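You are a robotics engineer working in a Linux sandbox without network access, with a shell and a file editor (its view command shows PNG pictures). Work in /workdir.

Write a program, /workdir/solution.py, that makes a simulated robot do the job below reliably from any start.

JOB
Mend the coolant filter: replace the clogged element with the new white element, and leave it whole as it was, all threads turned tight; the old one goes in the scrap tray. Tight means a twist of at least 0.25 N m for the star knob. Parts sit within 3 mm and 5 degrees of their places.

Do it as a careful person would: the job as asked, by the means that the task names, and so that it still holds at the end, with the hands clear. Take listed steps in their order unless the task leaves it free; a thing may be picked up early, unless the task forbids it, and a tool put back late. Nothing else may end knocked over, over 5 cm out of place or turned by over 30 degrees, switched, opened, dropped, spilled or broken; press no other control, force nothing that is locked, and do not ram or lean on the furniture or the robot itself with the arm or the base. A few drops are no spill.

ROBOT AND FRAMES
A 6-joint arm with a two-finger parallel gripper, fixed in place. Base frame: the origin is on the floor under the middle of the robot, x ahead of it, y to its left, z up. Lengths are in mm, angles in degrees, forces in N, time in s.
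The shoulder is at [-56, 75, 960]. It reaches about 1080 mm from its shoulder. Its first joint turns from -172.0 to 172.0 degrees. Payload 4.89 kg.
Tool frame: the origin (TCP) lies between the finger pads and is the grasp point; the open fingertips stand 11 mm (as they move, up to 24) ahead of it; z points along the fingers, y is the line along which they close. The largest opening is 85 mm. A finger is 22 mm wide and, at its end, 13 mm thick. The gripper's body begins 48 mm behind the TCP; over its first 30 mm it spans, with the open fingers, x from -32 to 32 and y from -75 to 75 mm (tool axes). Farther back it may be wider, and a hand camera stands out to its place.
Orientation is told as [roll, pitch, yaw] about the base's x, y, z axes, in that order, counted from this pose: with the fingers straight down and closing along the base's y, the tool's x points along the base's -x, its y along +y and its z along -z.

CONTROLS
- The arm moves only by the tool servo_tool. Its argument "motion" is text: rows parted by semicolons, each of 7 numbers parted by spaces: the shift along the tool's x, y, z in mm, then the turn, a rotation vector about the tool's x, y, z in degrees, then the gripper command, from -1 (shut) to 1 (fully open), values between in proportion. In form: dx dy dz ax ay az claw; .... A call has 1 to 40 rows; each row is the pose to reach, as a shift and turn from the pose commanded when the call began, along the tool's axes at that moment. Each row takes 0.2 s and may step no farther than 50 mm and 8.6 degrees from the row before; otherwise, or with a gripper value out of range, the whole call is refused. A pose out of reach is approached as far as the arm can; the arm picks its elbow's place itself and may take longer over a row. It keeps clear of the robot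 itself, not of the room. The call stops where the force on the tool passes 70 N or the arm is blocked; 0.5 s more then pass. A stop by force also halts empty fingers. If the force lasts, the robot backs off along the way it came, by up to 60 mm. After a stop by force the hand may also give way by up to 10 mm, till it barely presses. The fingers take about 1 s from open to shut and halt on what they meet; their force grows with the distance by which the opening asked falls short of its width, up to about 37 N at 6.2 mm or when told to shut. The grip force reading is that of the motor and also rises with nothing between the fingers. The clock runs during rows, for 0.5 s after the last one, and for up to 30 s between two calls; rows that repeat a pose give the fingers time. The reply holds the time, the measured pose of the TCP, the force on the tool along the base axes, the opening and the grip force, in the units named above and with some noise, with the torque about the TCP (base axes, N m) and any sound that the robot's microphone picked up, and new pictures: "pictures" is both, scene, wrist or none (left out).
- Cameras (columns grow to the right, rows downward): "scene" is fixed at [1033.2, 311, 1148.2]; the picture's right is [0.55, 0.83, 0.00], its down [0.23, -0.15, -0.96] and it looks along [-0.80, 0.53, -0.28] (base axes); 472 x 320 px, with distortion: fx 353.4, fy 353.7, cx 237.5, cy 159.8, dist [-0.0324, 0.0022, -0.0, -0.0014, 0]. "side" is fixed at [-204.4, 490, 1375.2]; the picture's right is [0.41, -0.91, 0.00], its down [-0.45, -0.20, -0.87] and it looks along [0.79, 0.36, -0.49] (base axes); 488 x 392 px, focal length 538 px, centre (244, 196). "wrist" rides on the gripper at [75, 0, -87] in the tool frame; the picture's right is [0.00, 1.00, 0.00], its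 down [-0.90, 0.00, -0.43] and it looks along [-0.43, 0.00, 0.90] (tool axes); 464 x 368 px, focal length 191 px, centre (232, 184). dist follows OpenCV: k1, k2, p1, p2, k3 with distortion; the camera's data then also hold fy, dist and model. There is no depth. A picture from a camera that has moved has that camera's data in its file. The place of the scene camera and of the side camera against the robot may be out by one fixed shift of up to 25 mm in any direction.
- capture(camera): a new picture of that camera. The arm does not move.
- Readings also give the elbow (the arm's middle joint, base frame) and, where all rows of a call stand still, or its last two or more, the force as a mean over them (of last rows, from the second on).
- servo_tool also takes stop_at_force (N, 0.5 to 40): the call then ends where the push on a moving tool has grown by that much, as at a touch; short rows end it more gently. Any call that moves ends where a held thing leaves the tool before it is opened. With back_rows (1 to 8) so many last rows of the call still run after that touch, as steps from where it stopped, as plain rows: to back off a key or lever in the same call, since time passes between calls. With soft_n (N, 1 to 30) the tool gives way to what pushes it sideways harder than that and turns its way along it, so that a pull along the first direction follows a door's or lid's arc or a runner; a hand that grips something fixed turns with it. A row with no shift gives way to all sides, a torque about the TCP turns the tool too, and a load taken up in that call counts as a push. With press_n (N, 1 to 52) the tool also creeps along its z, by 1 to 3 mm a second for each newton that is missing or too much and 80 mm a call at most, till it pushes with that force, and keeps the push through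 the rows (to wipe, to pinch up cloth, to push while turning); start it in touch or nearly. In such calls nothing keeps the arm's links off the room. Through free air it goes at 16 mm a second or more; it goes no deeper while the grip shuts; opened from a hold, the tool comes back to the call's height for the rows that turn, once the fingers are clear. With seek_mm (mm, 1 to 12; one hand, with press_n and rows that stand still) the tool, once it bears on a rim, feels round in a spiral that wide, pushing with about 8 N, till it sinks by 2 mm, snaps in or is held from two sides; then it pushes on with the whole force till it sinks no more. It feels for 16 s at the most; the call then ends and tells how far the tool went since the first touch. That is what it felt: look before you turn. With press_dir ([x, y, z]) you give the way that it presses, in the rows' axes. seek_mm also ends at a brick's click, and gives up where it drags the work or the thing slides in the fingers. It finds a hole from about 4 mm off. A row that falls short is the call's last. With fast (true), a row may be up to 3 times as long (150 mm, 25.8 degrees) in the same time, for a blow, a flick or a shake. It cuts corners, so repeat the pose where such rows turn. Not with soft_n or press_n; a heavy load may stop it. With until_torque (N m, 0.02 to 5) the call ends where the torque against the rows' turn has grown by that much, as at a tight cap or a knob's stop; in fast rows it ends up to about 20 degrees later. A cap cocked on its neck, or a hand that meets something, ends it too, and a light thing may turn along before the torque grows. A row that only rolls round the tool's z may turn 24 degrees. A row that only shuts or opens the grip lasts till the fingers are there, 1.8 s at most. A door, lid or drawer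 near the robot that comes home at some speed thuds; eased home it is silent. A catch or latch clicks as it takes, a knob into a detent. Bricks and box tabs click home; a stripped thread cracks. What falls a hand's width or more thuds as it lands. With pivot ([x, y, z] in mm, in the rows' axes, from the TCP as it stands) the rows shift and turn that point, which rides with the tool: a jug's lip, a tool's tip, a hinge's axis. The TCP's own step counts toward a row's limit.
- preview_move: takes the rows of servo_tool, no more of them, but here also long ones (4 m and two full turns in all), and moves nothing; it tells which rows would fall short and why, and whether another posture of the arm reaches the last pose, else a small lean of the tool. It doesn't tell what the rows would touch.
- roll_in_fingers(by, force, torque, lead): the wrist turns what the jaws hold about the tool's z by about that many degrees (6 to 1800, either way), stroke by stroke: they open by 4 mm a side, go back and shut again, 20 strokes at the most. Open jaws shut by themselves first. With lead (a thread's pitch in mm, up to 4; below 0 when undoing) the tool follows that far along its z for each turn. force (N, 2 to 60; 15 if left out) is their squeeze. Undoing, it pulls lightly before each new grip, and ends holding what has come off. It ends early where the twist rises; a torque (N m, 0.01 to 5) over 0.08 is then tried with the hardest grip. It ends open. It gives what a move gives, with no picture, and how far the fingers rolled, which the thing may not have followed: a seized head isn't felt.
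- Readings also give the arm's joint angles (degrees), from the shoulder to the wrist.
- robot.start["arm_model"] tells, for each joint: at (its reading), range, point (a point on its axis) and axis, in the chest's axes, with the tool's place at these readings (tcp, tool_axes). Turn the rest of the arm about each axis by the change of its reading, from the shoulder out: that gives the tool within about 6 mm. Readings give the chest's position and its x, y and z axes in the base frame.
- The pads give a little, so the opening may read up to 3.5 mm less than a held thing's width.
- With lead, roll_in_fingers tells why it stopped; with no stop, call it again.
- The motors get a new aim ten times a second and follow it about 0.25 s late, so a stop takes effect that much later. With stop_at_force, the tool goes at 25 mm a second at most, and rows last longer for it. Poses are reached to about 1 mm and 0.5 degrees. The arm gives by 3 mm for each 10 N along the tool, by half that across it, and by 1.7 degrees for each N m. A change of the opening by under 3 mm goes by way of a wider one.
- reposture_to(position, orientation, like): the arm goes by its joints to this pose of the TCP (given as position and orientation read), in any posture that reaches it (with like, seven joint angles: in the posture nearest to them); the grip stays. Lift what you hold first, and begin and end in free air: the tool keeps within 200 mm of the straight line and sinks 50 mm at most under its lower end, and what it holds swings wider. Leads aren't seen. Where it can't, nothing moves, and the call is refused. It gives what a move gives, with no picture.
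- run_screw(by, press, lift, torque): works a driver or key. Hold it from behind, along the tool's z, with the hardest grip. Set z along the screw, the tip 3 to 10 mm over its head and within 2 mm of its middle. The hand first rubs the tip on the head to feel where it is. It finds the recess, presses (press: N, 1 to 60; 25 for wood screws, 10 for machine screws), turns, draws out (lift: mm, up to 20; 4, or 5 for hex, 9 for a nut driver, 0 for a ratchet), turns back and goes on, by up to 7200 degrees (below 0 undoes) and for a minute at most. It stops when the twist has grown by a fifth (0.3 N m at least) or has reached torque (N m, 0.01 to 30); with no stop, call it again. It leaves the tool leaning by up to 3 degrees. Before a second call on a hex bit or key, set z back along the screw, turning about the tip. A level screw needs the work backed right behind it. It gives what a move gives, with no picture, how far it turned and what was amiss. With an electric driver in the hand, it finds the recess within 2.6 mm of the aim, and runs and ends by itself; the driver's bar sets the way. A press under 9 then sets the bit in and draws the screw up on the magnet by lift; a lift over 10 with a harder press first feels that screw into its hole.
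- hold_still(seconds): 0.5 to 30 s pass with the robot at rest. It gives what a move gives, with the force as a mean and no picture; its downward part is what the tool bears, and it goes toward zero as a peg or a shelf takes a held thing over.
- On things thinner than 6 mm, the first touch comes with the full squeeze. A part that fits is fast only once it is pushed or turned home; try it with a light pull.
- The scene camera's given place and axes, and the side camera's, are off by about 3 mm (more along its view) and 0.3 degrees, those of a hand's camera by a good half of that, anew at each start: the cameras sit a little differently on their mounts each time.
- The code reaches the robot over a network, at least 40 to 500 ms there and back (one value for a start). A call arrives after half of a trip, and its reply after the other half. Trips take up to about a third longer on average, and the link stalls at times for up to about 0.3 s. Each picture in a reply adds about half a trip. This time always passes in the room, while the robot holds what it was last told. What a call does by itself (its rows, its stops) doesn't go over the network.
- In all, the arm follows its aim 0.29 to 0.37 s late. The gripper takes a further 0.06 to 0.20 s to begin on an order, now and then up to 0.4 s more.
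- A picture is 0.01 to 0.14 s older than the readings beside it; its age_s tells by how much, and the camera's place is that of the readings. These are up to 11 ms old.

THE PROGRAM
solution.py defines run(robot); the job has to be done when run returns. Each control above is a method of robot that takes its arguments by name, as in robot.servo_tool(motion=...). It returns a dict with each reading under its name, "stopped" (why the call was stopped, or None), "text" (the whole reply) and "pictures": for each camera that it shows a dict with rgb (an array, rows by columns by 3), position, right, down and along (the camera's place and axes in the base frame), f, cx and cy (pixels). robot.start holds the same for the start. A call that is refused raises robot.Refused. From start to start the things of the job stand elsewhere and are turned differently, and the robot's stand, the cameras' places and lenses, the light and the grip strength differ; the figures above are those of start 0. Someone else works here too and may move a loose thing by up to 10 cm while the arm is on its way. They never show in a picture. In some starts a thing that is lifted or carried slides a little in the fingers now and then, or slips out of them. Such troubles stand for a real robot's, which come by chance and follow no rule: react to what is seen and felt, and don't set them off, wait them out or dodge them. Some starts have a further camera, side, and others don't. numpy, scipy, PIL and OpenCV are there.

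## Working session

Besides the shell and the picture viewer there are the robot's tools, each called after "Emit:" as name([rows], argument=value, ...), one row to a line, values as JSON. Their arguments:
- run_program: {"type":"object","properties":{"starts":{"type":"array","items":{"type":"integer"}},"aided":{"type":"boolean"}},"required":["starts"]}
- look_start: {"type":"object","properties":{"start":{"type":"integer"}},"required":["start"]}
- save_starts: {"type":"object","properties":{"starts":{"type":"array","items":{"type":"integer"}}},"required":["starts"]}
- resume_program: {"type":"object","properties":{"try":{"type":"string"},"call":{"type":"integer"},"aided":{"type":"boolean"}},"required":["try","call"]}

Start 0 reads:
time: 0.0
position: [218.0, 488.7, 1112.2]
orientation: [0.0, 0.0, 0.0]
contact_force: [0.6, 0.1, -0.9]
moment: [-0.01, -0.01, 0.0]
grip_width: 85.3
finger_force: 0.1
joint angles: [57.0, 0.7, 0.0, 93.8, 94.5, 90.0, 57.0]
elbow: [58.0, 6.8, 1384.0]
chest position: [0.0, 0.1, 959.8]
chest axes: [[1.0, 0.0, 0.0], [0.0, 1.0, 0.0], [0.0, 0.0, 1.0]]
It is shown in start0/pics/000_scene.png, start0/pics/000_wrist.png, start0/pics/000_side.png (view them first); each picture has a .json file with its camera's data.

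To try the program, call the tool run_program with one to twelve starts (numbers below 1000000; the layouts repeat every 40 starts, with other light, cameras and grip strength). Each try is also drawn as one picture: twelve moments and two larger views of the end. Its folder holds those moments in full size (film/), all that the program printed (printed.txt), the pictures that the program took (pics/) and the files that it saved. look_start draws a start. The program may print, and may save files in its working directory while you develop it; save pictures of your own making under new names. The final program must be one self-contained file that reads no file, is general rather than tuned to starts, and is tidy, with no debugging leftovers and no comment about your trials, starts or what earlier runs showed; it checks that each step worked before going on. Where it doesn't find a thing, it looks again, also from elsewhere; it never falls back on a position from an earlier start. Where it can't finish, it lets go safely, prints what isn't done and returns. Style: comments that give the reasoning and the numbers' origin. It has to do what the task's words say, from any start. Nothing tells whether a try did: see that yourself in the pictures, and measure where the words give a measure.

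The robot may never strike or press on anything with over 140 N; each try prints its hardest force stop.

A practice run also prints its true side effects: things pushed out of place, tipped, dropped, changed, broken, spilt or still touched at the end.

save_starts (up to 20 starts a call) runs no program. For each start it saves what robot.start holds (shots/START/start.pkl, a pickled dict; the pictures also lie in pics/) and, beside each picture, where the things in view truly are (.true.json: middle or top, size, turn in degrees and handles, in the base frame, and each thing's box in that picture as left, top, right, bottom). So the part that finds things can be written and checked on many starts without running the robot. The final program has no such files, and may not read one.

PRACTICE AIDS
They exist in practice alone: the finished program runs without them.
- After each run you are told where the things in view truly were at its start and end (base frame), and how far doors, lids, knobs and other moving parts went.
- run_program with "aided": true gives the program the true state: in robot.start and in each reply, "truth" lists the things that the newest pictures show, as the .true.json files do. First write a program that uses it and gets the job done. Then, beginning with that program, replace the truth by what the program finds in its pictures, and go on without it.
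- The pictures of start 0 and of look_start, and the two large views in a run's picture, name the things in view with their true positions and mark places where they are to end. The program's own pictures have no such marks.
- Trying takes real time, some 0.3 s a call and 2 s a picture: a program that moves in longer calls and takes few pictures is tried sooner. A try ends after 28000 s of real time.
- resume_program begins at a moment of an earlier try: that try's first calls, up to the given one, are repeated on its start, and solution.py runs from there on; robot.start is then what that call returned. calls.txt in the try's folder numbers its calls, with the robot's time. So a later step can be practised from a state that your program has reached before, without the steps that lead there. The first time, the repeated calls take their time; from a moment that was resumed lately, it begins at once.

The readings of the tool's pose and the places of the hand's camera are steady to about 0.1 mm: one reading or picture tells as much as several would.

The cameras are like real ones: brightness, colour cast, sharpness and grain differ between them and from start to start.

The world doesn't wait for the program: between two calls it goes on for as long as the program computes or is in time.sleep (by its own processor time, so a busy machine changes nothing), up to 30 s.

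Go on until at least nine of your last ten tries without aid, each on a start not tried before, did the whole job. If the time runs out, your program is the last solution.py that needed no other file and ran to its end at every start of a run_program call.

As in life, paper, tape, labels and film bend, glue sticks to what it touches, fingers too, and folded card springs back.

```bash
cd /workdir; ls -laR . | head -50; cat start0/pics/*.json; nproc; free -g
```

```text
.:
total 16
drwxr-xr-x  4 agent agent 4096 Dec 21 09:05 .
drwxr-xr-x 22 root  root  4096 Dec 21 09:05 ..
drwxr-xr-x  2 agent agent 4096 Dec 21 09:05 pics
drwxr-xr-x  3 agent agent 4096 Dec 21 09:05 start0

./pics:
total 8
drwxr-xr-x 2 agent agent 4096 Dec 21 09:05 .
drwxr-xr-x 4 agent agent 4096 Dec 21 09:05 ..

./start0:
total 12
drwxr-xr-x 3 agent agent 4096 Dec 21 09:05 .
drwxr-xr-x 4 agent agent 4096 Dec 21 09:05 ..
drwxr-xr-x 2 agent agent 4096 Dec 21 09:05 pics

./start0/pics:
total 728
drwxr-xr-x 2 agent agent   4096 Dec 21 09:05 .
drwxr-xr-x 3 agent agent   4096 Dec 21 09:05 ..
-rw-r--r-- 1 agent agent    268 Jan  1  1970 000_scene.json
-rw-r--r-- 1 agent agent 217691 Jan  1  1970 000_scene.png
-rw-r--r-- 1 agent agent    195 Jan  1  1970 000_side.json
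-rw-r--r-- 1 agent agent 282086 Jan  1  1970 000_side.png
-rw-r--r-- 1 agent agent    193 Jan  1  1970 000_wrist.json
-rw-r--r-- 1 agent agent 220026 Jan  1  1970 000_wrist.png
{"position": [1033.2, 311.0, 1148.2], "right": [0.5542, 0.8324, 0.0], "down": [0.23, -0.1531, -0.9611], "along": [-0.8, 0.5326, -0.2763], "f": 353.4, "cx": 237.5, "cy": 159.8, "fy": 353.7, "dist": [-0.0324, 0.0022, -0.0, -0.0014, 0], "model": "radial", "age_s": 0.021}{"position": [-204.4, 490.0, 1375.2], "right": [0.4139, -0.9103, 0.0], "down": [-0.4453, -0.2024, -0.8722], "along": [0.794, 0.361, -0.4891], "f": 538.5, "cx": 244.0, "cy": 196.0, "age_s": 0.032}{"position": [142.8, 488.7, 1199.3], "right": [0.0022, 1.0, 0.0029], "down": [0.9033, -0.0032, 0.4291], "along": [0.4291, 0.0016, -0.9033], "f": 191.1, "cx": 232.0, "cy": 184.0, "age_s": 0.048}2
               total        used        free      shared  buff/cache   available
Mem:               3           0           3           0           0           3
Swap:              0           0           0
```

View /workdir/start0/pics/000_scene.png

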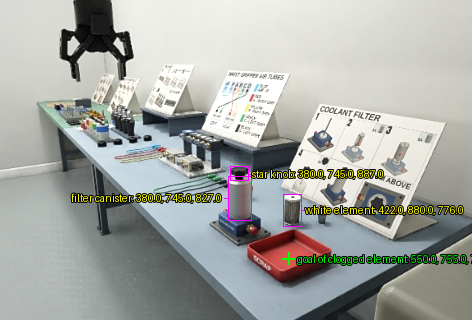

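View /workdir/start0/pics/000_wrist.png

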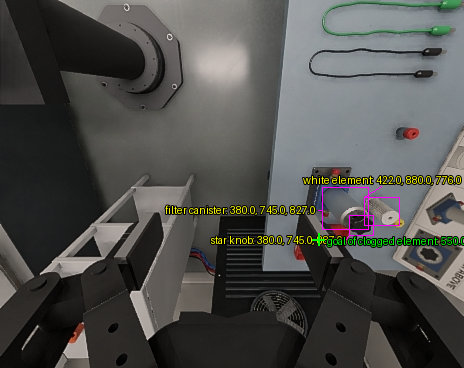

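View /workdir/start0/pics/000_side.png

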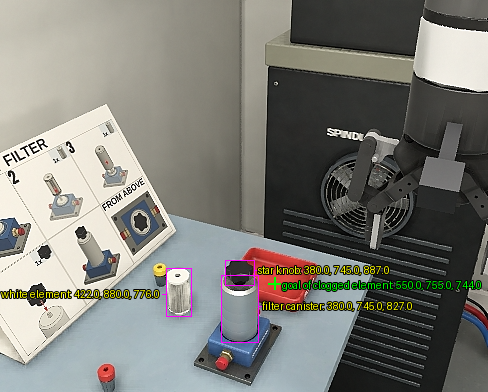

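Emit:
save_starts(starts=[0,1,2,3,4,5,6,7,8,9,10,11,12,13,14,15,16,17,18,19])

```text
shots/0: start.pkl, pics/000_scene.true.json, pics/000_wrist.true.json, pics/000_side.true.json
shots/1: start.pkl, pics/000_scene.true.json, pics/000_wrist.true.json, pics/000_side.true.json
shots/2: start.pkl, pics/000_scene.true.json, pics/000_wrist.true.json, pics/000_side.true.json
shots/3: start.pkl, pics/000_scene.true.json, pics/000_wrist.true.json, pics/000_side.true.json
shots/4: start.pkl, pics/000_scene.true.json, pics/000_wrist.true.json, pics/000_side.true.json
shots/5: start.pkl, pics/000_scene.true.json, pics/000_wrist.true.json, pics/000_side.true.json
shots/6: start.pkl, pics/000_scene.true.json, pics/000_wrist.true.json, pics/000_side.true.json
shots/7: start.pkl, pics/000_scene.true.json, pics/000_wrist.true.json, pics/000_side.true.json
shots/8: start.pkl, pics/000_scene.true.json, pics/000_wrist.true.json, pics/000_side.true.json
shots/9: start.pkl, pics/000_scene.true.json, pics/000_wrist.true.json, pics/000_side.true.json
shots/10: start.pkl, pics/000_scene.true.json, pics/000_wrist.true.json, pics/000_side.true.json
shots/11: start.pkl, pics/000_scene.true.json, pics/000_wrist.true.json, pics/000_side.true.json
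shots/12: start.pkl, pics/000_scene.true.json, pics/000_wrist.true.json, pics/000_side.true.json
shots/13: start.pkl, pics/000_scene.true.json, pics/000_wrist.true.json, pics/000_side.true.json
shots/14: start.pkl, pics/000_scene.true.json, pics/000_wrist.true.json, pics/000_side.true.json
shots/15: start.pkl, pics/000_scene.true.json, pics/000_wrist.true.json, pics/000_side.true.json
shots/16: start.pkl, pics/000_scene.true.json, pics/000_wrist.true.json, pics/000_side.true.json
shots/17: start.pkl, pics/000_scene.true.json, pics/000_wrist.true.json, pics/000_side.true.json
shots/18: start.pkl, pics/000_scene.true.json, pics/000_wrist.true.json, pics/000_side.true.json
shots/19: start.pkl, pics/000_scene.true.json, pics/000_wrist.true.json, pics/000_side.true.json
```

Emit:
save_starts(starts=[20,21,22,23,24,25,26,27,28,29,30,31,32,33,34,35,36,37,38,39])

```text
shots/20: start.pkl, pics/000_scene.true.json, pics/000_wrist.true.json, pics/000_side.true.json
shots/21: start.pkl, pics/000_scene.true.json, pics/000_wrist.true.json, pics/000_side.true.json
shots/22: start.pkl, pics/000_scene.true.json, pics/000_wrist.true.json, pics/000_side.true.json
shots/23: start.pkl, pics/000_scene.true.json, pics/000_wrist.true.json, pics/000_side.true.json
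shots/24: start.pkl, pics/000_scene.true.json, pics/000_wrist.true.json, pics/000_side.true.json
shots/25: start.pkl, pics/000_scene.true.json, pics/000_wrist.true.json, pics/000_side.true.json
shots/26: start.pkl, pics/000_scene.true.json, pics/000_wrist.true.json, pics/000_side.true.json
shots/27: start.pkl, pics/000_scene.true.json, pics/000_wrist.true.json, pics/000_side.true.json
shots/28: start.pkl, pics/000_scene.true.json, pics/000_wrist.true.json, pics/000_side.true.json
shots/29: start.pkl, pics/000_scene.true.json, pics/000_wrist.true.json, pics/000_side.true.json
shots/30: start.pkl, pics/000_scene.true.json, pics/000_wrist.true.json, pics/000_side.true.json
shots/31: start.pkl, pics/000_scene.true.json, pics/000_wrist.true.json, pics/000_side.true.json
shots/32: start.pkl, pics/000_scene.true.json, pics/000_wrist.true.json, pics/000_side.true.json
shots/33: start.pkl, pics/000_scene.true.json, pics/000_wrist.true.json, pics/000_side.true.json
shots/34: start.pkl, pics/000_scene.true.json, pics/000_wrist.true.json, pics/000_side.true.json
shots/35: start.pkl, pics/000_scene.true.json, pics/000_wrist.true.json, pics/000_side.true.json
shots/36: start.pkl, pics/000_scene.true.json, pics/000_wrist.true.json, pics/000_side.true.json
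shots/37: start.pkl, pics/000_scene.true.json, pics/000_wrist.true.json, pics/000_side.true.json
shots/38: start.pkl, pics/000_scene.true.json, pics/000_wrist.true.json, pics/000_side.true.json
shots/39: start.pkl, pics/000_scene.true.json, pics/000_wrist.true.json, pics/000_side.true.json
```

```bash
cd /workdir; ls -R shots/0; cat shots/0/pics/*.true.json; python3 -c "
import pickle,numpy as np
s=pickle.load(open('shots/0/start.pkl','rb'))
for k,v in s.items():
    if k=='pictures':
        for c,p in v.items(): print(c,{a:(b if a!='rgb' else b.shape) for a,b in p.items()})
    else: print(k,':',v)
"; python3 -c "import cv2,scipy,numpy,PIL,sys;print(cv2.__version__,scipy.__version__,numpy.__version__,sys.version)"; pip list 2>/dev/null
```

```text
shots/0:
pics
start.pkl

shots/0/pics:
000_scene.json
000_scene.png
000_scene.true.json
000_side.json
000_side.png
000_side.true.json
000_wrist.json
000_wrist.png
000_wrist.true.json
{"time_s": 0.0, "things": [{"name": "white element", "centre": [422.0, 880.0, 776.0], "size": [40.0, 40.0, 72.0], "yaw": 51.0, "tilt": 0, "foot_top_z": [740.0, 812.0], "box": [283, 194, 301, 226]}, {"name": "filter canister", "centre": [380.0, 745.0, 827.0], "size": [56.0, 56.0, 94.0], "yaw": 0.0, "tilt": 0, "foot_top_z": [780.0, 874.0], "box": [228, 176, 251, 220]}, {"name": "star knob", "centre": [380.0, 745.0, 887.0], "size": [42.0, 38.0, 26.0], "yaw": 0.0, "tilt": 0, "foot_top_z": [874.0, 900.0], "box": [230, 166, 248, 180]}, {"name": "filter scrap tray", "top": [550.0, 755.0, 744.0], "size": [112.0, 132.0], "yaw": 0.0}]}{"time_s": 0.0, "things": [{"name": "white element", "centre": [422.0, 880.0, 776.0], "size": [40.0, 40.0, 72.0], "yaw": 51.0, "tilt": 0, "foot_top_z": [740.0, 812.0], "box": [166, 268, 191, 316]}, {"name": "filter canister",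 "centre": [380.0, 745.0, 827.0], "size": [56.0, 56.0, 94.0], "yaw": 0.0, "tilt": 0, "foot_top_z": [780.0, 874.0], "box": [221, 275, 258, 342]}, {"name": "star knob", "centre": [380.0, 745.0, 887.0], "size": [42.0, 38.0, 26.0], "yaw": 0.0, "tilt": 0, "foot_top_z": [874.0, 900.0], "box": [225, 260, 254, 285]}, {"name": "filter scrap tray", "top": [550.0, 755.0, 744.0], "size": [112.0, 132.0], "yaw": 0.0}]}{"time_s": 0.0, "things": [{"name": "white element", "centre": [422.0, 880.0, 776.0], "size": [40.0, 40.0, 72.0], "yaw": 51.0, "tilt": 0, "foot_top_z": [740.0, 812.0], "box": [364, 197, 399, 225]}, {"name": "filter canister", "centre": [380.0, 745.0, 827.0], "size": [56.0, 56.0, 94.0], "yaw": 0.0, "tilt": 0, "foot_top_z": [780.0, 874.0], "box": [322, 187, 368, 229]}, {"name": "star knob", "centre": [380.0, 745.0, 887.0], "size": [42.0, 38.0, 26.0], "yaw": 0.0, "tilt": 0, "foot_top_z": [874.0, 900.0], "box": [349, 215, 373, 235]}, {"name": "filter scrap tray", "top": [550.0, 755.0, 744.0], "size": [112.0, 132.0], "yaw": 0.0}]}stopped : None
text : time: 0.0
position: [218.0, 488.7, 1112.2]
orientation: [0.0, 0.0, 0.0]
contact_force: [0.6, 0.1, -0.9]
moment: [-0.01, -0.01, 0.0]
grip_width: 85.3
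finger_force: 0.1
joint angles: [57.0, 0.7, 0.0, 93.8, 94.5, 90.0, 57.0]
elbow: [58.0, 6.8, 1384.0]
chest position: [0.0, 0.1, 959.8]
chest axes: [[1.0, 0.0, 0.0], [0.0, 1.0, 0.0], [0.0, 0.0, 1.0]]
time : 0.0
position : [218.0, 488.7, 1112.2]
orientation : [0.0, 0.0, 0.0]
contact_force : [0.6, 0.1, -0.9]
moment : [-0.01, -0.01, 0.0]
grip_width : 85.3
finger_force : 0.1
joint angles : [57.0, 0.7, 0.0, 93.8, 94.5, 90.0, 57.0]
elbow : [58.0, 6.8, 1384.0]
chest position : [0.0, 0.1, 959.8]
chest axes : [[1.0, 0.0, 0.0], [0.0, 1.0, 0.0], [0.0, 0.0, 1.0]]
scene {'position': array([1033.2,  311. , 1148.2]), 'right': array([0.5542, 0.8324, 0.    ]), 'down': array([ 0.23  , -0.1531, -0.9611]), 'along': array([-0.8   ,  0.5326, -0.2763]), 'f': 353.4, 'cx': 237.5, 'cy': 159.8, 'fy': 353.7, 'dist': array([-0.0324,  0.0022, -0.    , -0.0014,  0.    ]), 'model': 'radial', 'age_s': 0.021, 'rgb': (320, 472, 3)}
wrist {'position': array([ 142.8,  488.7, 1199.3]), 'right': array([0.0022, 1.    , 0.0029]), 'down': array([ 0.9033, -0.0032,  0.4291]), 'along': array([ 0.4291,  0.0016, -0.9033]), 'f': 191.1, 'cx': 232.0, 'cy': 184.0, 'age_s': 0.048, 'rgb': (368, 464, 3)}
side {'position': array([-204.4,  490. , 1375.2]), 'right': array([ 0.4139, -0.9103,  0.    ]), 'down': array([-0.4453, -0.2024, -0.8722]), 'along': array([ 0.794 ,  0.361 , -0.4891]), 'f': 538.5, 'cx': 244.0, 'cy': 196.0, 'age_s': 0.032, 'rgb': (392, 488, 3)}
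arm_model : {'at': [56.96, 0.66, 0.0, 93.81, 94.48, 90.0, 56.96], 'range': [[-170.0, 170.0], [-95.0, 112.0], [0.0, 0.0], [2.0, 164.0], [-66.0, 273.0], [-170.0, 170.0], [-175.0, 175.0]], 'point': [[60.0, 0.0, 0.0], [-55.7, 75.2, 0.0], [-55.7, 75.2, 0.0], [56.8, 7.9, 425.0], [269.9, 335.5, 394.4], [163.4, 404.8, 394.4], [218.0, 488.6, 294.4]], 'axis': [[0.0, 0.0, 1.0], [-0.8383, 0.5453, 0.0], [0.0, 0.0, 0.0], [-0.8383, 0.5453, 0.0], [0.8383, -0.5453, 0.0], [-0.5453, -0.8383, -0.0001], [0.0001, 0.0001, -1.0]], 'slides': [False, False, False, False, False, False, False], 'tcp': [218.0, 488.6, 152.4], 'tool_axes': [[-1.0, 0.0, -0.0001], [0.0, 1.0, 0.0001], [0.0001, 0.0001, -1.0]]}
4.12.0 1.16.1 2.3.5 3.13.15 (main, Aug  5 2026, 12:25:43) [GCC 15.3.0]
```

```bash
cd /workdir; cat > summ.py <<'E'
import pickle,json,numpy as np,glob,os
for i in range(40):
    s=pickle.load(open(f'shots/{i}/start.pkl','rb'))
    th={}
    for f in glob.glob(f'shots/{i}/pics/*.true.json'):
        for t in json.load(open(f))['things']: th[t['name']]=t
    print(i,list(s['pictures']),s['position'],s['orientation'],s['chest position'],'scene',s['pictures']['scene']['position'],s['pictures']['scene']['rgb'].shape,s['pictures']['wrist']['rgb'].shape,s['pictures']['wrist']['f'])
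    for k,t in sorted(th.items()): print('     ',k,t.get('centre',t.get('top')),t['size'],t['yaw'])
E
python3 summ.py
```

```text
0 ['scene', 'wrist', 'side'] [218.0, 488.7, 1112.2] [0.0, 0.0, 0.0] [0.0, 0.1, 959.8] scene [1033.2  311.  1148.2] (320, 472, 3) (368, 464, 3) 191.1
      filter canister [380.0, 745.0, 827.0] [56.0, 56.0, 94.0] 0.0
      filter scrap tray [550.0, 755.0, 744.0] [112.0, 132.0] 0.0
      star knob [380.0, 745.0, 887.0] [42.0, 38.0, 26.0] 0.0
      white element [422.0, 880.0, 776.0] [40.0, 40.0, 72.0] 51.0
1 ['scene', 'wrist', 'side'] [257.2, 417.7, 1108.2] [0.0, 0.0, 0.0] [0.1, 0.1, 959.9] scene [1039.6  267.7 1259.8] (320, 472, 3) (368, 464, 3) 191.1
      filter canister [380.0, 695.0, 827.0] [56.0, 56.0, 94.0] 0.0
      filter scrap tray [550.0, 705.0, 744.0] [112.0, 132.0] 0.0
      star knob [380.0, 695.0, 887.0] [42.0, 38.0, 26.0] 0.0
      white element [366.0, 851.0, 776.0] [40.0, 40.0, 72.0] -62.0
2 ['scene', 'wrist', 'side'] [258.9, 497.1, 1160.2] [0.0, 0.0, 0.0] [0.0, -0.0, 960.2] scene [-445.2   10.4 1317.6] (320, 472, 3) (368, 464, 3) 191.1
      filter canister [430.0, 645.0, 827.0] [56.0, 56.0, 94.0] 0.0
      filter scrap tray [600.0, 655.0, 744.0] [112.0, 132.0] 0.0
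      star knob [430.0, 645.0, 887.0] [42.0, 38.0, 26.0] 0.0
      white element [258.0, 619.0, 776.0] [40.0, 40.0, 72.0] -84.0
3 ['scene', 'wrist', 'side'] [291.0, -324.3, 1161.3] [0.0, 0.0, 0.0] [-0.1, -0.1, 960.1] scene [ 221.1  291.1 1145.1] (320, 472, 3) (368, 464, 3) 191.1
      filter canister [695.0, -380.0, 827.0] [56.0, 56.0, 94.0] -90.0
      filter scrap tray [705.0, -550.0, 744.0] [112.0, 132.0] -90.0
      star knob [695.0, -380.0, 887.0] [42.0, 38.0, 26.0] -90.0
      white element [629.0, -242.0, 776.0] [40.0, 40.0, 72.0] -113.0
4 ['scene', 'wrist', 'side'] [-32.0, 560.1, 1093.7] [0.0, 0.0, 0.0] [0.0, -0.1, 959.9] scene [-450.8  375.4 1132.5] (320, 472, 3) (368, 464, 3) 191.1Traceback (most recent call last):
  File "/workdir/summ.py", line 8, in <module>
    for k,t in sorted(th.items()): print('     ',k,t.get('centre',t.get('top')),t['size'],t['yaw'])
                                                                                ~^^^^^^^^
KeyError: 'size'
```

```bash
cd /workdir; mkdir -p v; python3 -c "
import pickle,cv2,numpy as np
for c,n in (('scene',(472,320)),('wrist',(464,368)),('side',(488,392))):
  for b in range(0,40,12):
    ims=[]
    for i in range(b,b+12):
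        if i<40:
            s=pickle.load(open(f'shots/{i}/start.pkl','rb'))
            im=cv2.resize(s['pictures'][c]['rgb'][...,::-1],n) if c in s['pictures'] else np.zeros((n[1],n[0],3),np.uint8)
        else: im=np.zeros((n[1],n[0],3),np.uint8)
        im=im.copy();cv2.putText(im,str(i),(5,20),0,.7,(0,255,255),2);ims.append(im)
    cv2.imwrite(f'v/{c}_{b}.png',np.vstack([np.hstack(ims[j:j+4]) for j in (0,4,8)]))
"
```

```text
(no output)
```

```bash
cd /workdir; sed -i "s/print('     ',k,t.get('centre',t.get('top')),t\['size'\],t\['yaw'\])/print('     ',k,t.get('centre',t.get('top')),t.get('yaw'),'' if 'size' in t else t)/" summ.py; python3 summ.py
```

```text
0 ['scene', 'wrist', 'side'] [218.0, 488.7, 1112.2] [0.0, 0.0, 0.0] [0.0, 0.1, 959.8] scene [1033.2  311.  1148.2] (320, 472, 3) (368, 464, 3) 191.1
      filter canister [380.0, 745.0, 827.0] 0.0 
      filter scrap tray [550.0, 755.0, 744.0] 0.0 
      star knob [380.0, 745.0, 887.0] 0.0 
      white element [422.0, 880.0, 776.0] 51.0 
1 ['scene', 'wrist', 'side'] [257.2, 417.7, 1108.2] [0.0, 0.0, 0.0] [0.1, 0.1, 959.9] scene [1039.6  267.7 1259.8] (320, 472, 3) (368, 464, 3) 191.1
      filter canister [380.0, 695.0, 827.0] 0.0 
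      filter scrap tray [550.0, 705.0, 744.0] 0.0 
      star knob [380.0, 695.0, 887.0] 0.0 
      white element [366.0, 851.0, 776.0] -62.0 
2 ['scene', 'wrist', 'side'] [258.9, 497.1, 1160.2] [0.0, 0.0, 0.0] [0.0, -0.0, 960.2] scene [-445.2   10.4 1317.6] (320, 472, 3) (368, 464, 3) 191.1
      filter canister [430.0, 645.0, 827.0] 0.0 
      filter scrap tray [600.0, 655.0, 744.0] 0.0 
      star knob [430.0, 645.0, 887.0] 0.0 
      white element [258.0, 619.0, 776.0] -84.0 
3 ['scene', 'wrist', 'side'] [291.0, -324.3, 1161.3] [0.0, 0.0, 0.0] [-0.1, -0.1, 960.1] scene [ 221.1  291.1 1145.1] (320, 472, 3) (368, 464, 3) 191.1
      filter canister [695.0, -380.0, 827.0] -90.0 
      filter scrap tray [705.0, -550.0, 744.0] -90.0 
      star knob [695.0, -380.0, 887.0] -90.0 
      white element [629.0, -242.0, 776.0] -113.0 
4 ['scene', 'wrist', 'side'] [-32.0, 560.1, 1093.7] [0.0, 0.0, 0.0] [0.0, -0.1, 959.9] scene [-450.8  375.4 1132.5] (320, 472, 3) (368, 464, 3) 191.1
      black air tube [40.0, 707.0, 743.0] None {'name': 'black air tube', 'centre': [40.0, 707.0, 743.0], 'corners': [[54.0, 606.0, 742.0], [59.0, 820.0, 747.0], [21.0, 820.0, 747.0], [26.0, 606.0, 742.0]], 'top_z': 747.0, 'box': [107, 297, 211, 324]}
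      black tube plug [21.0, 841.0, 747.0] 0.0 
      filter canister [330.0, 695.0, 827.0] 0.0 
      filter scrap tray [500.0, 705.0, 744.0] 0.0 
      green air tube [-32.0, 712.0, 743.0] None {'name': 'green air tube', 'centre': [-32.0, 712.0, 743.0], 'corners': [[-16.0, 620.0, 742.0], [-13.0, 820.0, 747.0], [-51.0, 820.0, 747.0], [-43.0, 619.0, 742.0]], 'top_z': 747.0}
      green tube plug [-13.0, 841.0, 747.0] 0.0 
      star knob [330.0, 695.0, 887.0] 0.0 
      white element [168.0, 699.0, 776.0] 155.0 
5 ['scene', 'wrist', 'side'] [357.6, 505.9, 1083.5] [0.0, 0.0, 0.0] [-0.1, -0.1, 959.8] scene [-274.   387.6 1175. ] (320, 472, 3) (368, 464, 3) 191.1
      black air tube [528.0, 401.0, 743.0] None {'name': 'black air tube', 'centre': [528.0, 401.0, 743.0], 'corners': [[467.0, 320.0, 742.0], [622.0, 467.0, 747.0], [595.0, 494.0, 747.0], [447.0, 339.0, 742.0]], 'top_z': 747.0, 'box': [118, 274, 204, 315]}
      black tube plug [636.0, 482.0, 747.0] -45.0 
      filter canister [725.0, 188.0, 827.0] -45.0 
      filter scrap tray [852.0, 74.0, 744.0] -45.0 
      green air tube [481.0, 455.0, 743.0] None {'name': 'green air tube', 'centre': [481.0, 455.0, 743.0], 'corners': [[427.0, 379.0, 742.0], [571.0, 518.0, 747.0], [544.0, 545.0, 747.0], [407.0, 398.0, 742.0]], 'top_z': 747.0, 'box': [89, 286, 174, 324]}
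      green tube plug [585.0, 533.0, 747.0] -45.0 
      star knob [725.0, 188.0, 887.0] -45.0 
      white element [652.0, 137.0, 776.0] 2.0 
6 ['scene', 'wrist', 'side'] [386.4, 282.2, 1158.4] [0.0, 0.0, 0.0] [-0.0, 0.0, 960.0] scene [-311.9  238.1 1090.4] (320, 472, 3) (368, 464, 3) 191.1
      filter canister [380.0, 645.0, 827.0] 0.0 
      filter scrap tray [550.0, 655.0, 744.0] 0.0 
      star knob [380.0, 645.0, 887.0] 0.0 
      white element [303.0, 737.0, 776.0] 32.0 
7 ['scene', 'wrist', 'side'] [528.9, -303.6, 1094.8] [0.0, 0.0, 0.0] [0.1, 0.1, 959.9] scene [ 631.9  163.3 1130.8] (320, 472, 3) (368, 464, 3) 191.1
      black air tube [436.0, -563.0, 743.0] None {'name': 'black air tube', 'centre': [436.0, -563.0, 743.0], 'corners': [[355.0, -502.0, 742.0], [503.0, -657.0, 747.0], [530.0, -630.0, 747.0], [374.0, -482.0, 742.0]], 'top_z': 747.0, 'box': [132, 283, 242, 316]}
      filter canister [223.0, -760.0, 827.0] -135.0 
      filter scrap tray [110.0, -887.0, 744.0] -135.0 
      green air tube [491.0, -516.0, 743.0] None {'name': 'green air tube', 'centre': [491.0, -516.0, 743.0], 'corners': [[414.0, -463.0, 742.0], [554.0, -606.0, 747.0], [580.0, -579.0, 747.0], [433.0, -442.0, 742.0]], 'top_z': 747.0, 'box': [107, 299, 216, 324]}
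      star knob [223.0, -760.0, 887.0] -135.0 
      white element [271.0, -620.0, 776.0] -175.0 
8 ['scene', 'wrist', 'side'] [570.6, 160.1, 1103.5] [0.0, 0.0, 0.0] [0.0, -0.1, 960.1] scene [-641.5  318.1 1245.4] (320, 472, 3) (368, 464, 3) 191.1
      filter canister [530.0, 645.0, 827.0] 0.0 
      filter scrap tray [700.0, 655.0, 744.0] 0.0 
      star knob [530.0, 645.0, 887.0] 0.0 
      white element [354.0, 589.0, 776.0] 150.0 
9 ['scene', 'wrist', 'side'] [508.2, 302.8, 1184.2] [0.0, 0.0, 0.0] [0.0, -0.0, 959.9] scene [-396.4  -24.9 1337.6] (320, 472, 3) (368, 464, 3) 191.1
      filter canister [430.0, 645.0, 827.0] 0.0 
      filter scrap tray [600.0, 655.0, 744.0] 0.0 
      star knob [430.0, 645.0, 887.0] 0.0 
      white element [445.0, 814.0, 776.0] -105.0 
10 ['scene', 'wrist', 'side'] [332.7, 319.7, 1106.7] [0.0, 0.0, 0.0] [-0.2, -0.0, 959.8] scene [-890.7 -115.1 1470.3] (320, 472, 3) (368, 464, 3) 191.1
      filter canister [380.0, 695.0, 827.0] 0.0 
      filter scrap tray [550.0, 705.0, 744.0] 0.0 
      star knob [380.0, 695.0, 887.0] 0.0 
      white element [252.0, 749.0, 776.0] 4.0 
11 ['scene', 'wrist', 'side'] [344.1, 326.4, 1146.4] [0.0, 0.0, 0.0] [0.1, -0.0, 960.0] scene [-347.3  294.  1174.4] (320, 472, 3) (368, 464, 3) 191.1
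      filter canister [380.0, 645.0, 827.0] 0.0 
      filter scrap tray [550.0, 655.0, 744.0] 0.0 
      star knob [380.0, 645.0, 887.0] 0.0 
      white element [212.0, 622.0, 776.0] -172.0 
12 ['scene', 'wrist', 'side'] [71.8, 475.9, 1135.7] [0.0, 0.0, 0.0] [-0.0, -0.0, 960.2] scene [-516.5  -79.4 1215.9] (320, 472, 3) (368, 464, 3) 191.1
      black air tube [140.0, 657.0, 743.0] None {'name': 'black air tube', 'centre': [140.0, 657.0, 743.0], 'corners': [[154.0, 556.0, 742.0], [159.0, 770.0, 747.0], [121.0, 770.0, 747.0], [126.0, 556.0, 742.0]], 'top_z': 747.0, 'box': [126, 247, 194, 278]}
      filter canister [430.0, 645.0, 827.0] 0.0 
      filter scrap tray [600.0, 655.0, 744.0] 0.0 
      green air tube [68.0, 662.0, 743.0] None {'name': 'green air tube', 'centre': [68.0, 662.0, 743.0], 'corners': [[84.0, 570.0, 742.0], [87.0, 770.0, 747.0], [49.0, 770.0, 747.0], [57.0, 569.0, 742.0]], 'top_z': 747.0, 'box': [103, 256, 169, 288]}
      star knob [430.0, 645.0, 887.0] 0.0 
      white element [287.0, 588.0, 776.0] 48.0 
13 ['scene', 'wrist', 'side'] [100.5, 484.5, 1178.5] [0.0, 0.0, 0.0] [-0.1, 0.1, 959.9] scene [-652.4   90.1 1191.3] (320, 472, 3) (368, 464, 3) 191.1
      filter canister [380.0, 695.0, 827.0] 0.0 
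      filter scrap tray [550.0, 705.0, 744.0] 0.0 
      star knob [380.0, 695.0, 887.0] 0.0 
      white element [387.0, 609.0, 776.0] -45.0 
14 ['scene', 'wrist', 'side'] [369.0, 230.3, 1102.1] [0.0, -0.1, 0.0] [0.1, -0.1, 960.1] scene [-419.   332.  1150.4] (320, 472, 3) (368, 464, 3) 191.1
      filter canister [380.0, 645.0, 827.0] 0.0 
      filter scrap tray [550.0, 655.0, 744.0] 0.0 
      star knob [380.0, 645.0, 887.0] 0.0 
      white element [264.0, 664.0, 776.0] -141.0 
15 ['scene', 'wrist', 'side'] [472.7, 181.8, 1168.8] [0.0, 0.0, 0.0] [0.1, 0.1, 959.8] scene [1300.8 -201.4 1367.5] (320, 472, 3) (368, 464, 3) 191.1
      filter canister [430.0, 645.0, 827.0] 0.0 
      filter scrap tray [600.0, 655.0, 744.0] 0.0 
      star knob [430.0, 645.0, 887.0] 0.0 
      white element [237.0, 610.0, 776.0] 63.0 
16 ['scene', 'wrist', 'side'] [435.9, 394.8, 1102.3] [0.0, 0.0, 0.0] [-0.2, 0.0, 960.1] scene [ -76.9  431.3 1148.5] (320, 472, 3) (368, 464, 3) 191.1
      black air tube [669.0, 401.0, 743.0] None {'name': 'black air tube', 'centre': [669.0, 401.0, 743.0], 'corners': [[608.0, 320.0, 742.0], [763.0, 467.0, 747.0], [736.0, 494.0, 747.0], [588.0, 339.0, 742.0]], 'top_z': 747.0, 'box': [85, 297, 178, 324]}
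      filter canister [866.0, 187.0, 827.0] -45.0 
      filter scrap tray [993.0, 74.0, 744.0] -45.0 
      green air tube [622.0, 455.0, 743.0] None {'name': 'green air tube', 'centre': [622.0, 455.0, 743.0], 'corners': [[569.0, 379.0, 742.0], [712.0, 518.0, 747.0], [685.0, 545.0, 747.0], [548.0, 398.0, 742.0]], 'top_z': 747.0, 'box': [70, 314, 92, 323]}
      star knob [866.0, 187.0, 887.0] -45.0 
      white element [845.0, 71.0, 776.0] 102.0 
17 ['scene', 'wrist', 'side'] [319.2, 312.6, 1154.6] [0.0, 0.0, 0.0] [-0.1, 0.0, 960.1] scene [-290.5  306.5 1135.8] (320, 472, 3) (368, 464, 3) 191.1
      filter canister [380.0, 645.0, 827.0] 0.0 
      filter scrap tray [550.0, 655.0, 744.0] 0.0 
      star knob [380.0, 645.0, 887.0] 0.0 
      white element [387.0, 802.0, 776.0] -142.0 
18 ['scene', 'wrist', 'side'] [586.3, 242.3, 1103.0] [0.0, 0.0, 0.0] [0.2, -0.1, 959.9] scene [1181.8   64.3 1276.2] (320, 472, 3) (368, 464, 3) 191.1
      filter canister [530.0, 695.0, 827.0] 0.0 
      filter scrap tray [700.0, 705.0, 744.0] 0.0 
      star knob [530.0, 695.0, 887.0] 0.0 
      white element [480.0, 597.0, 776.0] -110.0 
19 ['scene', 'wrist', 'side'] [475.5, 193.9, 1113.8] [0.0, 0.0, 0.0] [0.0, -0.1, 959.9] scene [1083.1  -37.1 1151.9] (320, 472, 3) (368, 464, 3) 191.1
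      brass valve [784.0, 25.0, 872.0] -130.0 
      filter canister [430.0, 745.0, 827.0] 0.0 
      filter scrap tray [600.0, 755.0, 744.0] 0.0 
      star knob [430.0, 745.0, 887.0] 0.0 
      white element [279.0, 815.0, 776.0] 124.0 
20 ['scene', 'wrist', 'side'] [154.0, 538.9, 1121.8] [0.0, 0.0, 0.0] [0.0, -0.0, 960.0] scene [-207.7  191.3 1149.1] (320, 472, 3) (368, 464, 3) 191.1
      black air tube [190.0, 707.0, 743.0] None {'name': 'black air tube', 'centre': [190.0, 707.0, 743.0], 'corners': [[204.0, 606.0, 742.0], [209.0, 820.0, 747.0], [171.0, 820.0, 747.0], [176.0, 606.0, 742.0]], 'top_z': 747.0, 'box': [73, 288, 161, 324]}
      filter canister [480.0, 695.0, 827.0] 0.0 
      filter scrap tray [650.0, 705.0, 744.0] 0.0 
      green air tube [118.0, 712.0, 743.0] None {'name': 'green air tube', 'centre': [118.0, 712.0, 743.0], 'corners': [[134.0, 620.0, 742.0], [137.0, 820.0, 747.0], [99.0, 820.0, 747.0], [107.0, 619.0, 742.0]], 'top_z': 747.0, 'box': [35, 306, 83, 323]}
      star knob [480.0, 695.0, 887.0] 0.0 
      white element [311.0, 707.0, 776.0] -43.0 
21 ['scene', 'wrist', 'side'] [297.0, 354.0, 1161.8] [0.0, 0.0, 0.0] [0.2, 0.0, 960.0] scene [1329.9 -164.3 1318.3] (320, 472, 3) (368, 464, 3) 191.1
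      filter canister [530.0, 595.0, 827.0] 0.0 
      filter scrap tray [700.0, 605.0, 744.0] 0.0 
      star knob [530.0, 595.0, 887.0] 0.0 
      white element [532.0, 726.0, 776.0] -33.0 
22 ['scene', 'wrist', 'side'] [454.0, 249.0, 1131.9] [0.0, -0.1, 0.0] [-0.1, 0.1, 960.1] scene [1104.1  220.5 1245.6] (320, 472, 3) (368, 464, 3) 191.1
      filter canister [380.0, 745.0, 827.0] 0.0 
      filter scrap tray [550.0, 755.0, 744.0] 0.0 
      star knob [380.0, 745.0, 887.0] 0.0 
      white element [192.0, 722.0, 776.0] 141.0 
23 ['scene', 'wrist', 'side'] [441.5, -285.2, 1135.4] [0.0, 0.0, 0.0] [-0.0, -0.1, 959.8] scene [   85.2 -1051.2  1118.9] (320, 472, 3) (368, 464, 3) 191.1
      black air tube [657.0, -240.0, 743.0] None {'name': 'black air tube', 'centre': [657.0, -240.0, 743.0], 'corners': [[556.0, -254.0, 742.0], [770.0, -259.0, 747.0], [770.0, -221.0, 747.0], [556.0, -226.0, 742.0]], 'top_z': 747.0, 'box': [161, 194, 227, 217]}
      filter canister [645.0, -530.0, 827.0] -90.0 
      filter scrap tray [655.0, -700.0, 744.0] -90.0 
      star knob [645.0, -530.0, 887.0] -90.0 
      white element [713.0, -596.0, 776.0] -75.0 
24 ['scene', 'wrist', 'side'] [487.5, 206.9, 1135.2] [0.0, 0.0, 0.0] [-0.2, 0.0, 959.9] scene [-348.6  390.7 1134. ] (320, 472, 3) (368, 464, 3) 191.1
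      filter canister [430.0, 645.0, 827.0] 0.0 
      filter scrap tray [600.0, 655.0, 744.0] 0.0 
      star knob [430.0, 645.0, 887.0] 0.0 
      white element [487.0, 567.0, 776.0] 24.0 
25 ['scene', 'wrist', 'side'] [602.8, 62.1, 1169.2] [0.0, 0.0, 0.0] [-0.1, 0.0, 960.0] scene [-325.3  204.8 1107.9] (320, 472, 3) (368, 464, 3) 191.1
      brass valve [884.0, -75.0, 872.0] -130.0 
      filter canister [530.0, 645.0, 827.0] 0.0 
      filter scrap tray [700.0, 655.0, 744.0] 0.0 
      star knob [530.0, 645.0, 887.0] 0.0 
      white element [432.0, 714.0, 776.0] 80.0 
26 ['scene', 'wrist', 'side'] [514.5, 254.4, 1096.7] [0.0, -0.1, 0.0] [0.0, 0.0, 960.0] scene [-437.2  344.8 1194.6] (320, 472, 3) (368, 464, 3) 191.1
      brass valve [734.0, -25.0, 872.0] -130.0 
      brass valve lever [722.0, -40.0, 873.0] None {'name': 'brass valve lever', 'centre': [722.0, -40.0, 873.0], 'handles': [[722.0, -40.0, 872.0]], 'moves': 'turns', 'axis': [-0.64, -0.77, 0.0], 'pivot': [722.0, -40.0, 872.0], 'now': 0.0, 'shut_open': [0.0, 90.0]}
      filter canister [380.0, 695.0, 827.0] 0.0 
      filter scrap tray [550.0, 705.0, 744.0] 0.0 
      star knob [380.0, 695.0, 887.0] 0.0 
      white element [392.0, 784.0, 776.0] 91.0 
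27 ['scene', 'wrist', 'side'] [105.3, 432.8, 1174.1] [0.0, 0.0, 0.0] [-0.1, 0.1, 959.9] scene [-339.   246.8 1152.7] (320, 472, 3) (368, 464, 3) 191.1
      filter canister [430.0, 745.0, 827.0] 0.0 
      filter scrap tray [600.0, 755.0, 744.0] 0.0 
      star knob [430.0, 745.0, 887.0] 0.0 
      white element [420.0, 638.0, 776.0] -115.0 
28 ['scene', 'wrist', 'side'] [263.6, 534.0, 1127.9] [0.0, 0.0, 0.0] [0.1, -0.1, 960.0] scene [-1048.3  -565.9  1689.9] (320, 472, 3) (368, 464, 3) 191.1
      black air tube [90.0, 607.0, 743.0] None {'name': 'black air tube', 'centre': [90.0, 607.0, 743.0], 'corners': [[104.0, 506.0, 742.0], [109.0, 720.0, 747.0], [71.0, 720.0, 747.0], [76.0, 506.0, 742.0]], 'top_z': 747.0, 'box': [173, 212, 213, 233]}
      filter canister [380.0, 595.0, 827.0] 0.0 
      filter scrap tray [550.0, 605.0, 744.0] 0.0 
      red-ringed collet [225.0, 735.0, 760.0] -2.0 
      star knob [380.0, 595.0, 887.0] 0.0 
      white element [387.0, 736.0, 776.0] -108.0 
29 ['scene', 'wrist', 'side'] [415.0, -260.1, 1098.4] [0.0, 0.0, 0.0] [-0.0, 0.0, 960.1] scene [ -132.3 -1323.8  1309.9] (320, 472, 3) (368, 464, 3) 191.1
      black air tube [657.0, -190.0, 743.0] None {'name': 'black air tube', 'centre': [657.0, -190.0, 743.0], 'corners': [[556.0, -204.0, 742.0], [770.0, -209.0, 747.0], [770.0, -171.0, 747.0], [556.0, -176.0, 742.0]], 'top_z': 747.0, 'box': [166, 181, 222, 202]}
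      filter canister [645.0, -480.0, 827.0] -90.0 
      filter scrap tray [655.0, -650.0, 744.0] -90.0 
      star knob [645.0, -480.0, 887.0] -90.0 
      white element [549.0, -501.0, 776.0] -53.0 
30 ['scene', 'wrist', 'side'] [229.1, 367.9, 1159.1] [0.0, 0.0, 0.0] [-0.1, -0.2, 959.9] scene [-517.5  436.5 1364.2] (320, 472, 3) (368, 464, 3) 191.1
      filter canister [760.0, 223.0, 827.0] -45.0 
      filter scrap tray [887.0, 110.0, 744.0] -45.0 
      star knob [760.0, 223.0, 887.0] -45.0 
      white element [614.0, 382.0, 776.0] -122.0 
31 ['scene', 'wrist', 'side'] [547.5, 106.2, 1165.0] [0.1, -0.1, 0.0] [-0.1, -0.1, 960.0] scene [-369.5  249.4 1154.7] (320, 472, 3) (368, 464, 3) 191.1
      brass valve [784.0, -75.0, 872.0] -130.0 
      filter canister [430.0, 645.0, 827.0] 0.0 
      filter scrap tray [600.0, 655.0, 744.0] 0.0 
      star knob [430.0, 645.0, 887.0] 0.0 
      white element [306.0, 643.0, 776.0] 159.0 
32 ['scene', 'wrist', 'side'] [239.3, 519.9, 1139.1] [0.0, 0.0, 0.0] [0.0, -0.1, 960.0] scene [1136.4  -94.5 1345.5] (320, 472, 3) (368, 464, 3) 191.1
      black air tube [90.0, 657.0, 743.0] None {'name': 'black air tube', 'centre': [90.0, 657.0, 743.0], 'corners': [[104.0, 556.0, 742.0], [109.0, 770.0, 747.0], [71.0, 770.0, 747.0], [76.0, 556.0, 742.0]], 'top_z': 747.0, 'box': [144, 177, 201, 201]}
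      filter canister [380.0, 645.0, 827.0] 0.0 
      filter scrap tray [550.0, 655.0, 744.0] 0.0 
      star knob [380.0, 645.0, 887.0] 0.0 
      white element [230.0, 719.0, 776.0] -74.0 
33 ['scene', 'wrist', 'side'] [455.0, 380.8, 1174.5] [0.0, 0.0, 0.0] [-0.0, -0.0, 960.0] scene [-128.1  179.4 1121.9] (320, 472, 3) (368, 464, 3) 191.1
      filter canister [530.0, 645.0, 827.0] 0.0 
      filter scrap tray [700.0, 655.0, 744.0] 0.0 
      star knob [530.0, 645.0, 887.0] 0.0 
      white element [324.0, 612.0, 776.0] -61.0 
34 ['scene', 'wrist', 'side'] [472.7, 32.9, 1184.0] [0.0, 0.0, 0.0] [0.1, -0.0, 959.9] scene [  91.5  613.7 1212.1] (320, 472, 3) (368, 464, 3) 191.1
      filter canister [831.0, 294.0, 827.0] -45.0 
      filter scrap tray [958.0, 180.0, 744.0] -45.0 
      star knob [831.0, 294.0, 887.0] -45.0 
      white element [868.0, 391.0, 776.0] 75.0 
35 ['scene', 'wrist', 'side'] [540.0, 148.4, 1103.9] [0.0, 0.0, 0.0] [0.1, 0.0, 959.9] scene [ 782.  -595.4 1155.1] (320, 472, 3) (368, 464, 3) 191.1
      black air tube [598.0, 401.0, 743.0] None {'name': 'black air tube', 'centre': [598.0, 401.0, 743.0], 'corners': [[537.0, 320.0, 742.0], [692.0, 467.0, 747.0], [665.0, 494.0, 747.0], [517.0, 339.0, 742.0]], 'top_z': 747.0, 'box': [154, 186, 212, 210]}
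      filter canister [795.0, 188.0, 827.0] -45.0 
      filter scrap tray [923.0, 74.0, 744.0] -45.0 
      star knob [795.0, 188.0, 887.0] -45.0 
      white element [701.0, 331.0, 776.0] 109.0 
36 ['scene', 'wrist', 'side'] [401.1, 431.6, 1136.3] [0.0, 0.0, 0.0] [0.0, -0.1, 960.0] scene [-488.4  -51.6 1177.6] (320, 472, 3) (368, 464, 3) 191.1
      filter canister [380.0, 645.0, 827.0] 0.0 
      filter scrap tray [550.0, 655.0, 744.0] 0.0 
      star knob [380.0, 645.0, 887.0] 0.0 
      white element [196.0, 624.0, 776.0] -77.0 
37 ['scene', 'wrist', 'side'] [24.0, 560.0, 1130.5] [0.0, 0.0, 0.0] [0.1, -0.1, 960.1] scene [1012.5  248.8 1138.5] (320, 472, 3) (368, 464, 3) 191.1
      black air tube [140.0, 757.0, 743.0] None {'name': 'black air tube', 'centre': [140.0, 757.0, 743.0], 'corners': [[154.0, 656.0, 742.0], [159.0, 870.0, 747.0], [121.0, 870.0, 747.0], [126.0, 656.0, 742.0]], 'top_z': 747.0, 'box': [182, 183, 247, 204]}
      filter canister [430.0, 745.0, 827.0] 0.0 
      filter scrap tray [600.0, 755.0, 744.0] 0.0 
      green air tube [68.0, 762.0, 743.0] None {'name': 'green air tube', 'centre': [68.0, 762.0, 743.0], 'corners': [[84.0, 670.0, 742.0], [87.0, 870.0, 747.0], [49.0, 870.0, 747.0], [57.0, 669.0, 742.0]], 'top_z': 747.0, 'box': [176, 177, 234, 195]}
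      star knob [430.0, 745.0, 887.0] 0.0 
      white element [342.0, 659.0, 776.0] 113.0 
38 ['scene', 'wrist', 'side'] [211.9, 559.8, 1076.0] [0.0, 0.0, 0.0] [0.1, 0.1, 959.9] scene [1113.9 -122.5 1350.9] (320, 472, 3) (368, 464, 3) 191.1
      black air tube [40.0, 607.0, 743.0] None {'name': 'black air tube', 'centre': [40.0, 607.0, 743.0], 'corners': [[54.0, 506.0, 742.0], [59.0, 720.0, 747.0], [21.0, 720.0, 747.0], [26.0, 506.0, 742.0]], 'top_z': 747.0, 'box': [151, 180, 209, 200]}
      black tube plug [21.0, 741.0, 747.0] 0.0 
      filter canister [330.0, 595.0, 827.0] 0.0 
      filter scrap tray [500.0, 605.0, 744.0] 0.0 
      green air tube [-32.0, 612.0, 743.0] None {'name': 'green air tube', 'centre': [-32.0, 612.0, 743.0], 'corners': [[-16.0, 520.0, 742.0], [-13.0, 720.0, 747.0], [-51.0, 720.0, 747.0], [-43.0, 519.0, 742.0]], 'top_z': 747.0, 'box': [143, 170, 192, 192]}
      green tube plug [-13.0, 741.0, 747.0] 0.0 
      red-ringed collet [175.0, 735.0, 760.0] -2.0 
      scrap tray [500.0, 605.0, 755.0] 0.0 
      star knob [330.0, 595.0, 887.0] 0.0 
      white element [104.0, 642.0, 776.0] 0.0 
      yellow-ringed collet [415.0, 795.0, 760.0] -2.0 
39 ['scene', 'wrist', 'side'] [413.4, -224.5, 1106.7] [0.0, 0.0, 0.0] [0.1, -0.0, 960.1] scene [ 213.9  213.7 1106.2] (320, 472, 3) (368, 464, 3) 191.1
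      black air tube [657.0, -240.0, 743.0] None {'name': 'black air tube', 'centre': [657.0, -240.0, 743.0], 'corners': [[556.0, -254.0, 742.0], [770.0, -259.0, 747.0], [770.0, -221.0, 747.0], [556.0, -226.0, 742.0]], 'top_z': 747.0, 'box': [83, 305, 147, 324]}
      filter canister [645.0, -530.0, 827.0] -90.0 
      filter scrap tray [655.0, -700.0, 744.0] -90.0 
      green air tube [662.0, -168.0, 743.0] None {'name': 'green air tube', 'centre': [662.0, -168.0, 743.0], 'corners': [[570.0, -184.0, 742.0], [770.0, -187.0, 747.0], [770.0, -149.0, 747.0], [569.0, -157.0, 742.0]], 'top_z': 747.0}
      star knob [645.0, -530.0, 887.0] -90.0 
      white element [555.0, -542.0, 776.0] -37.0 
```

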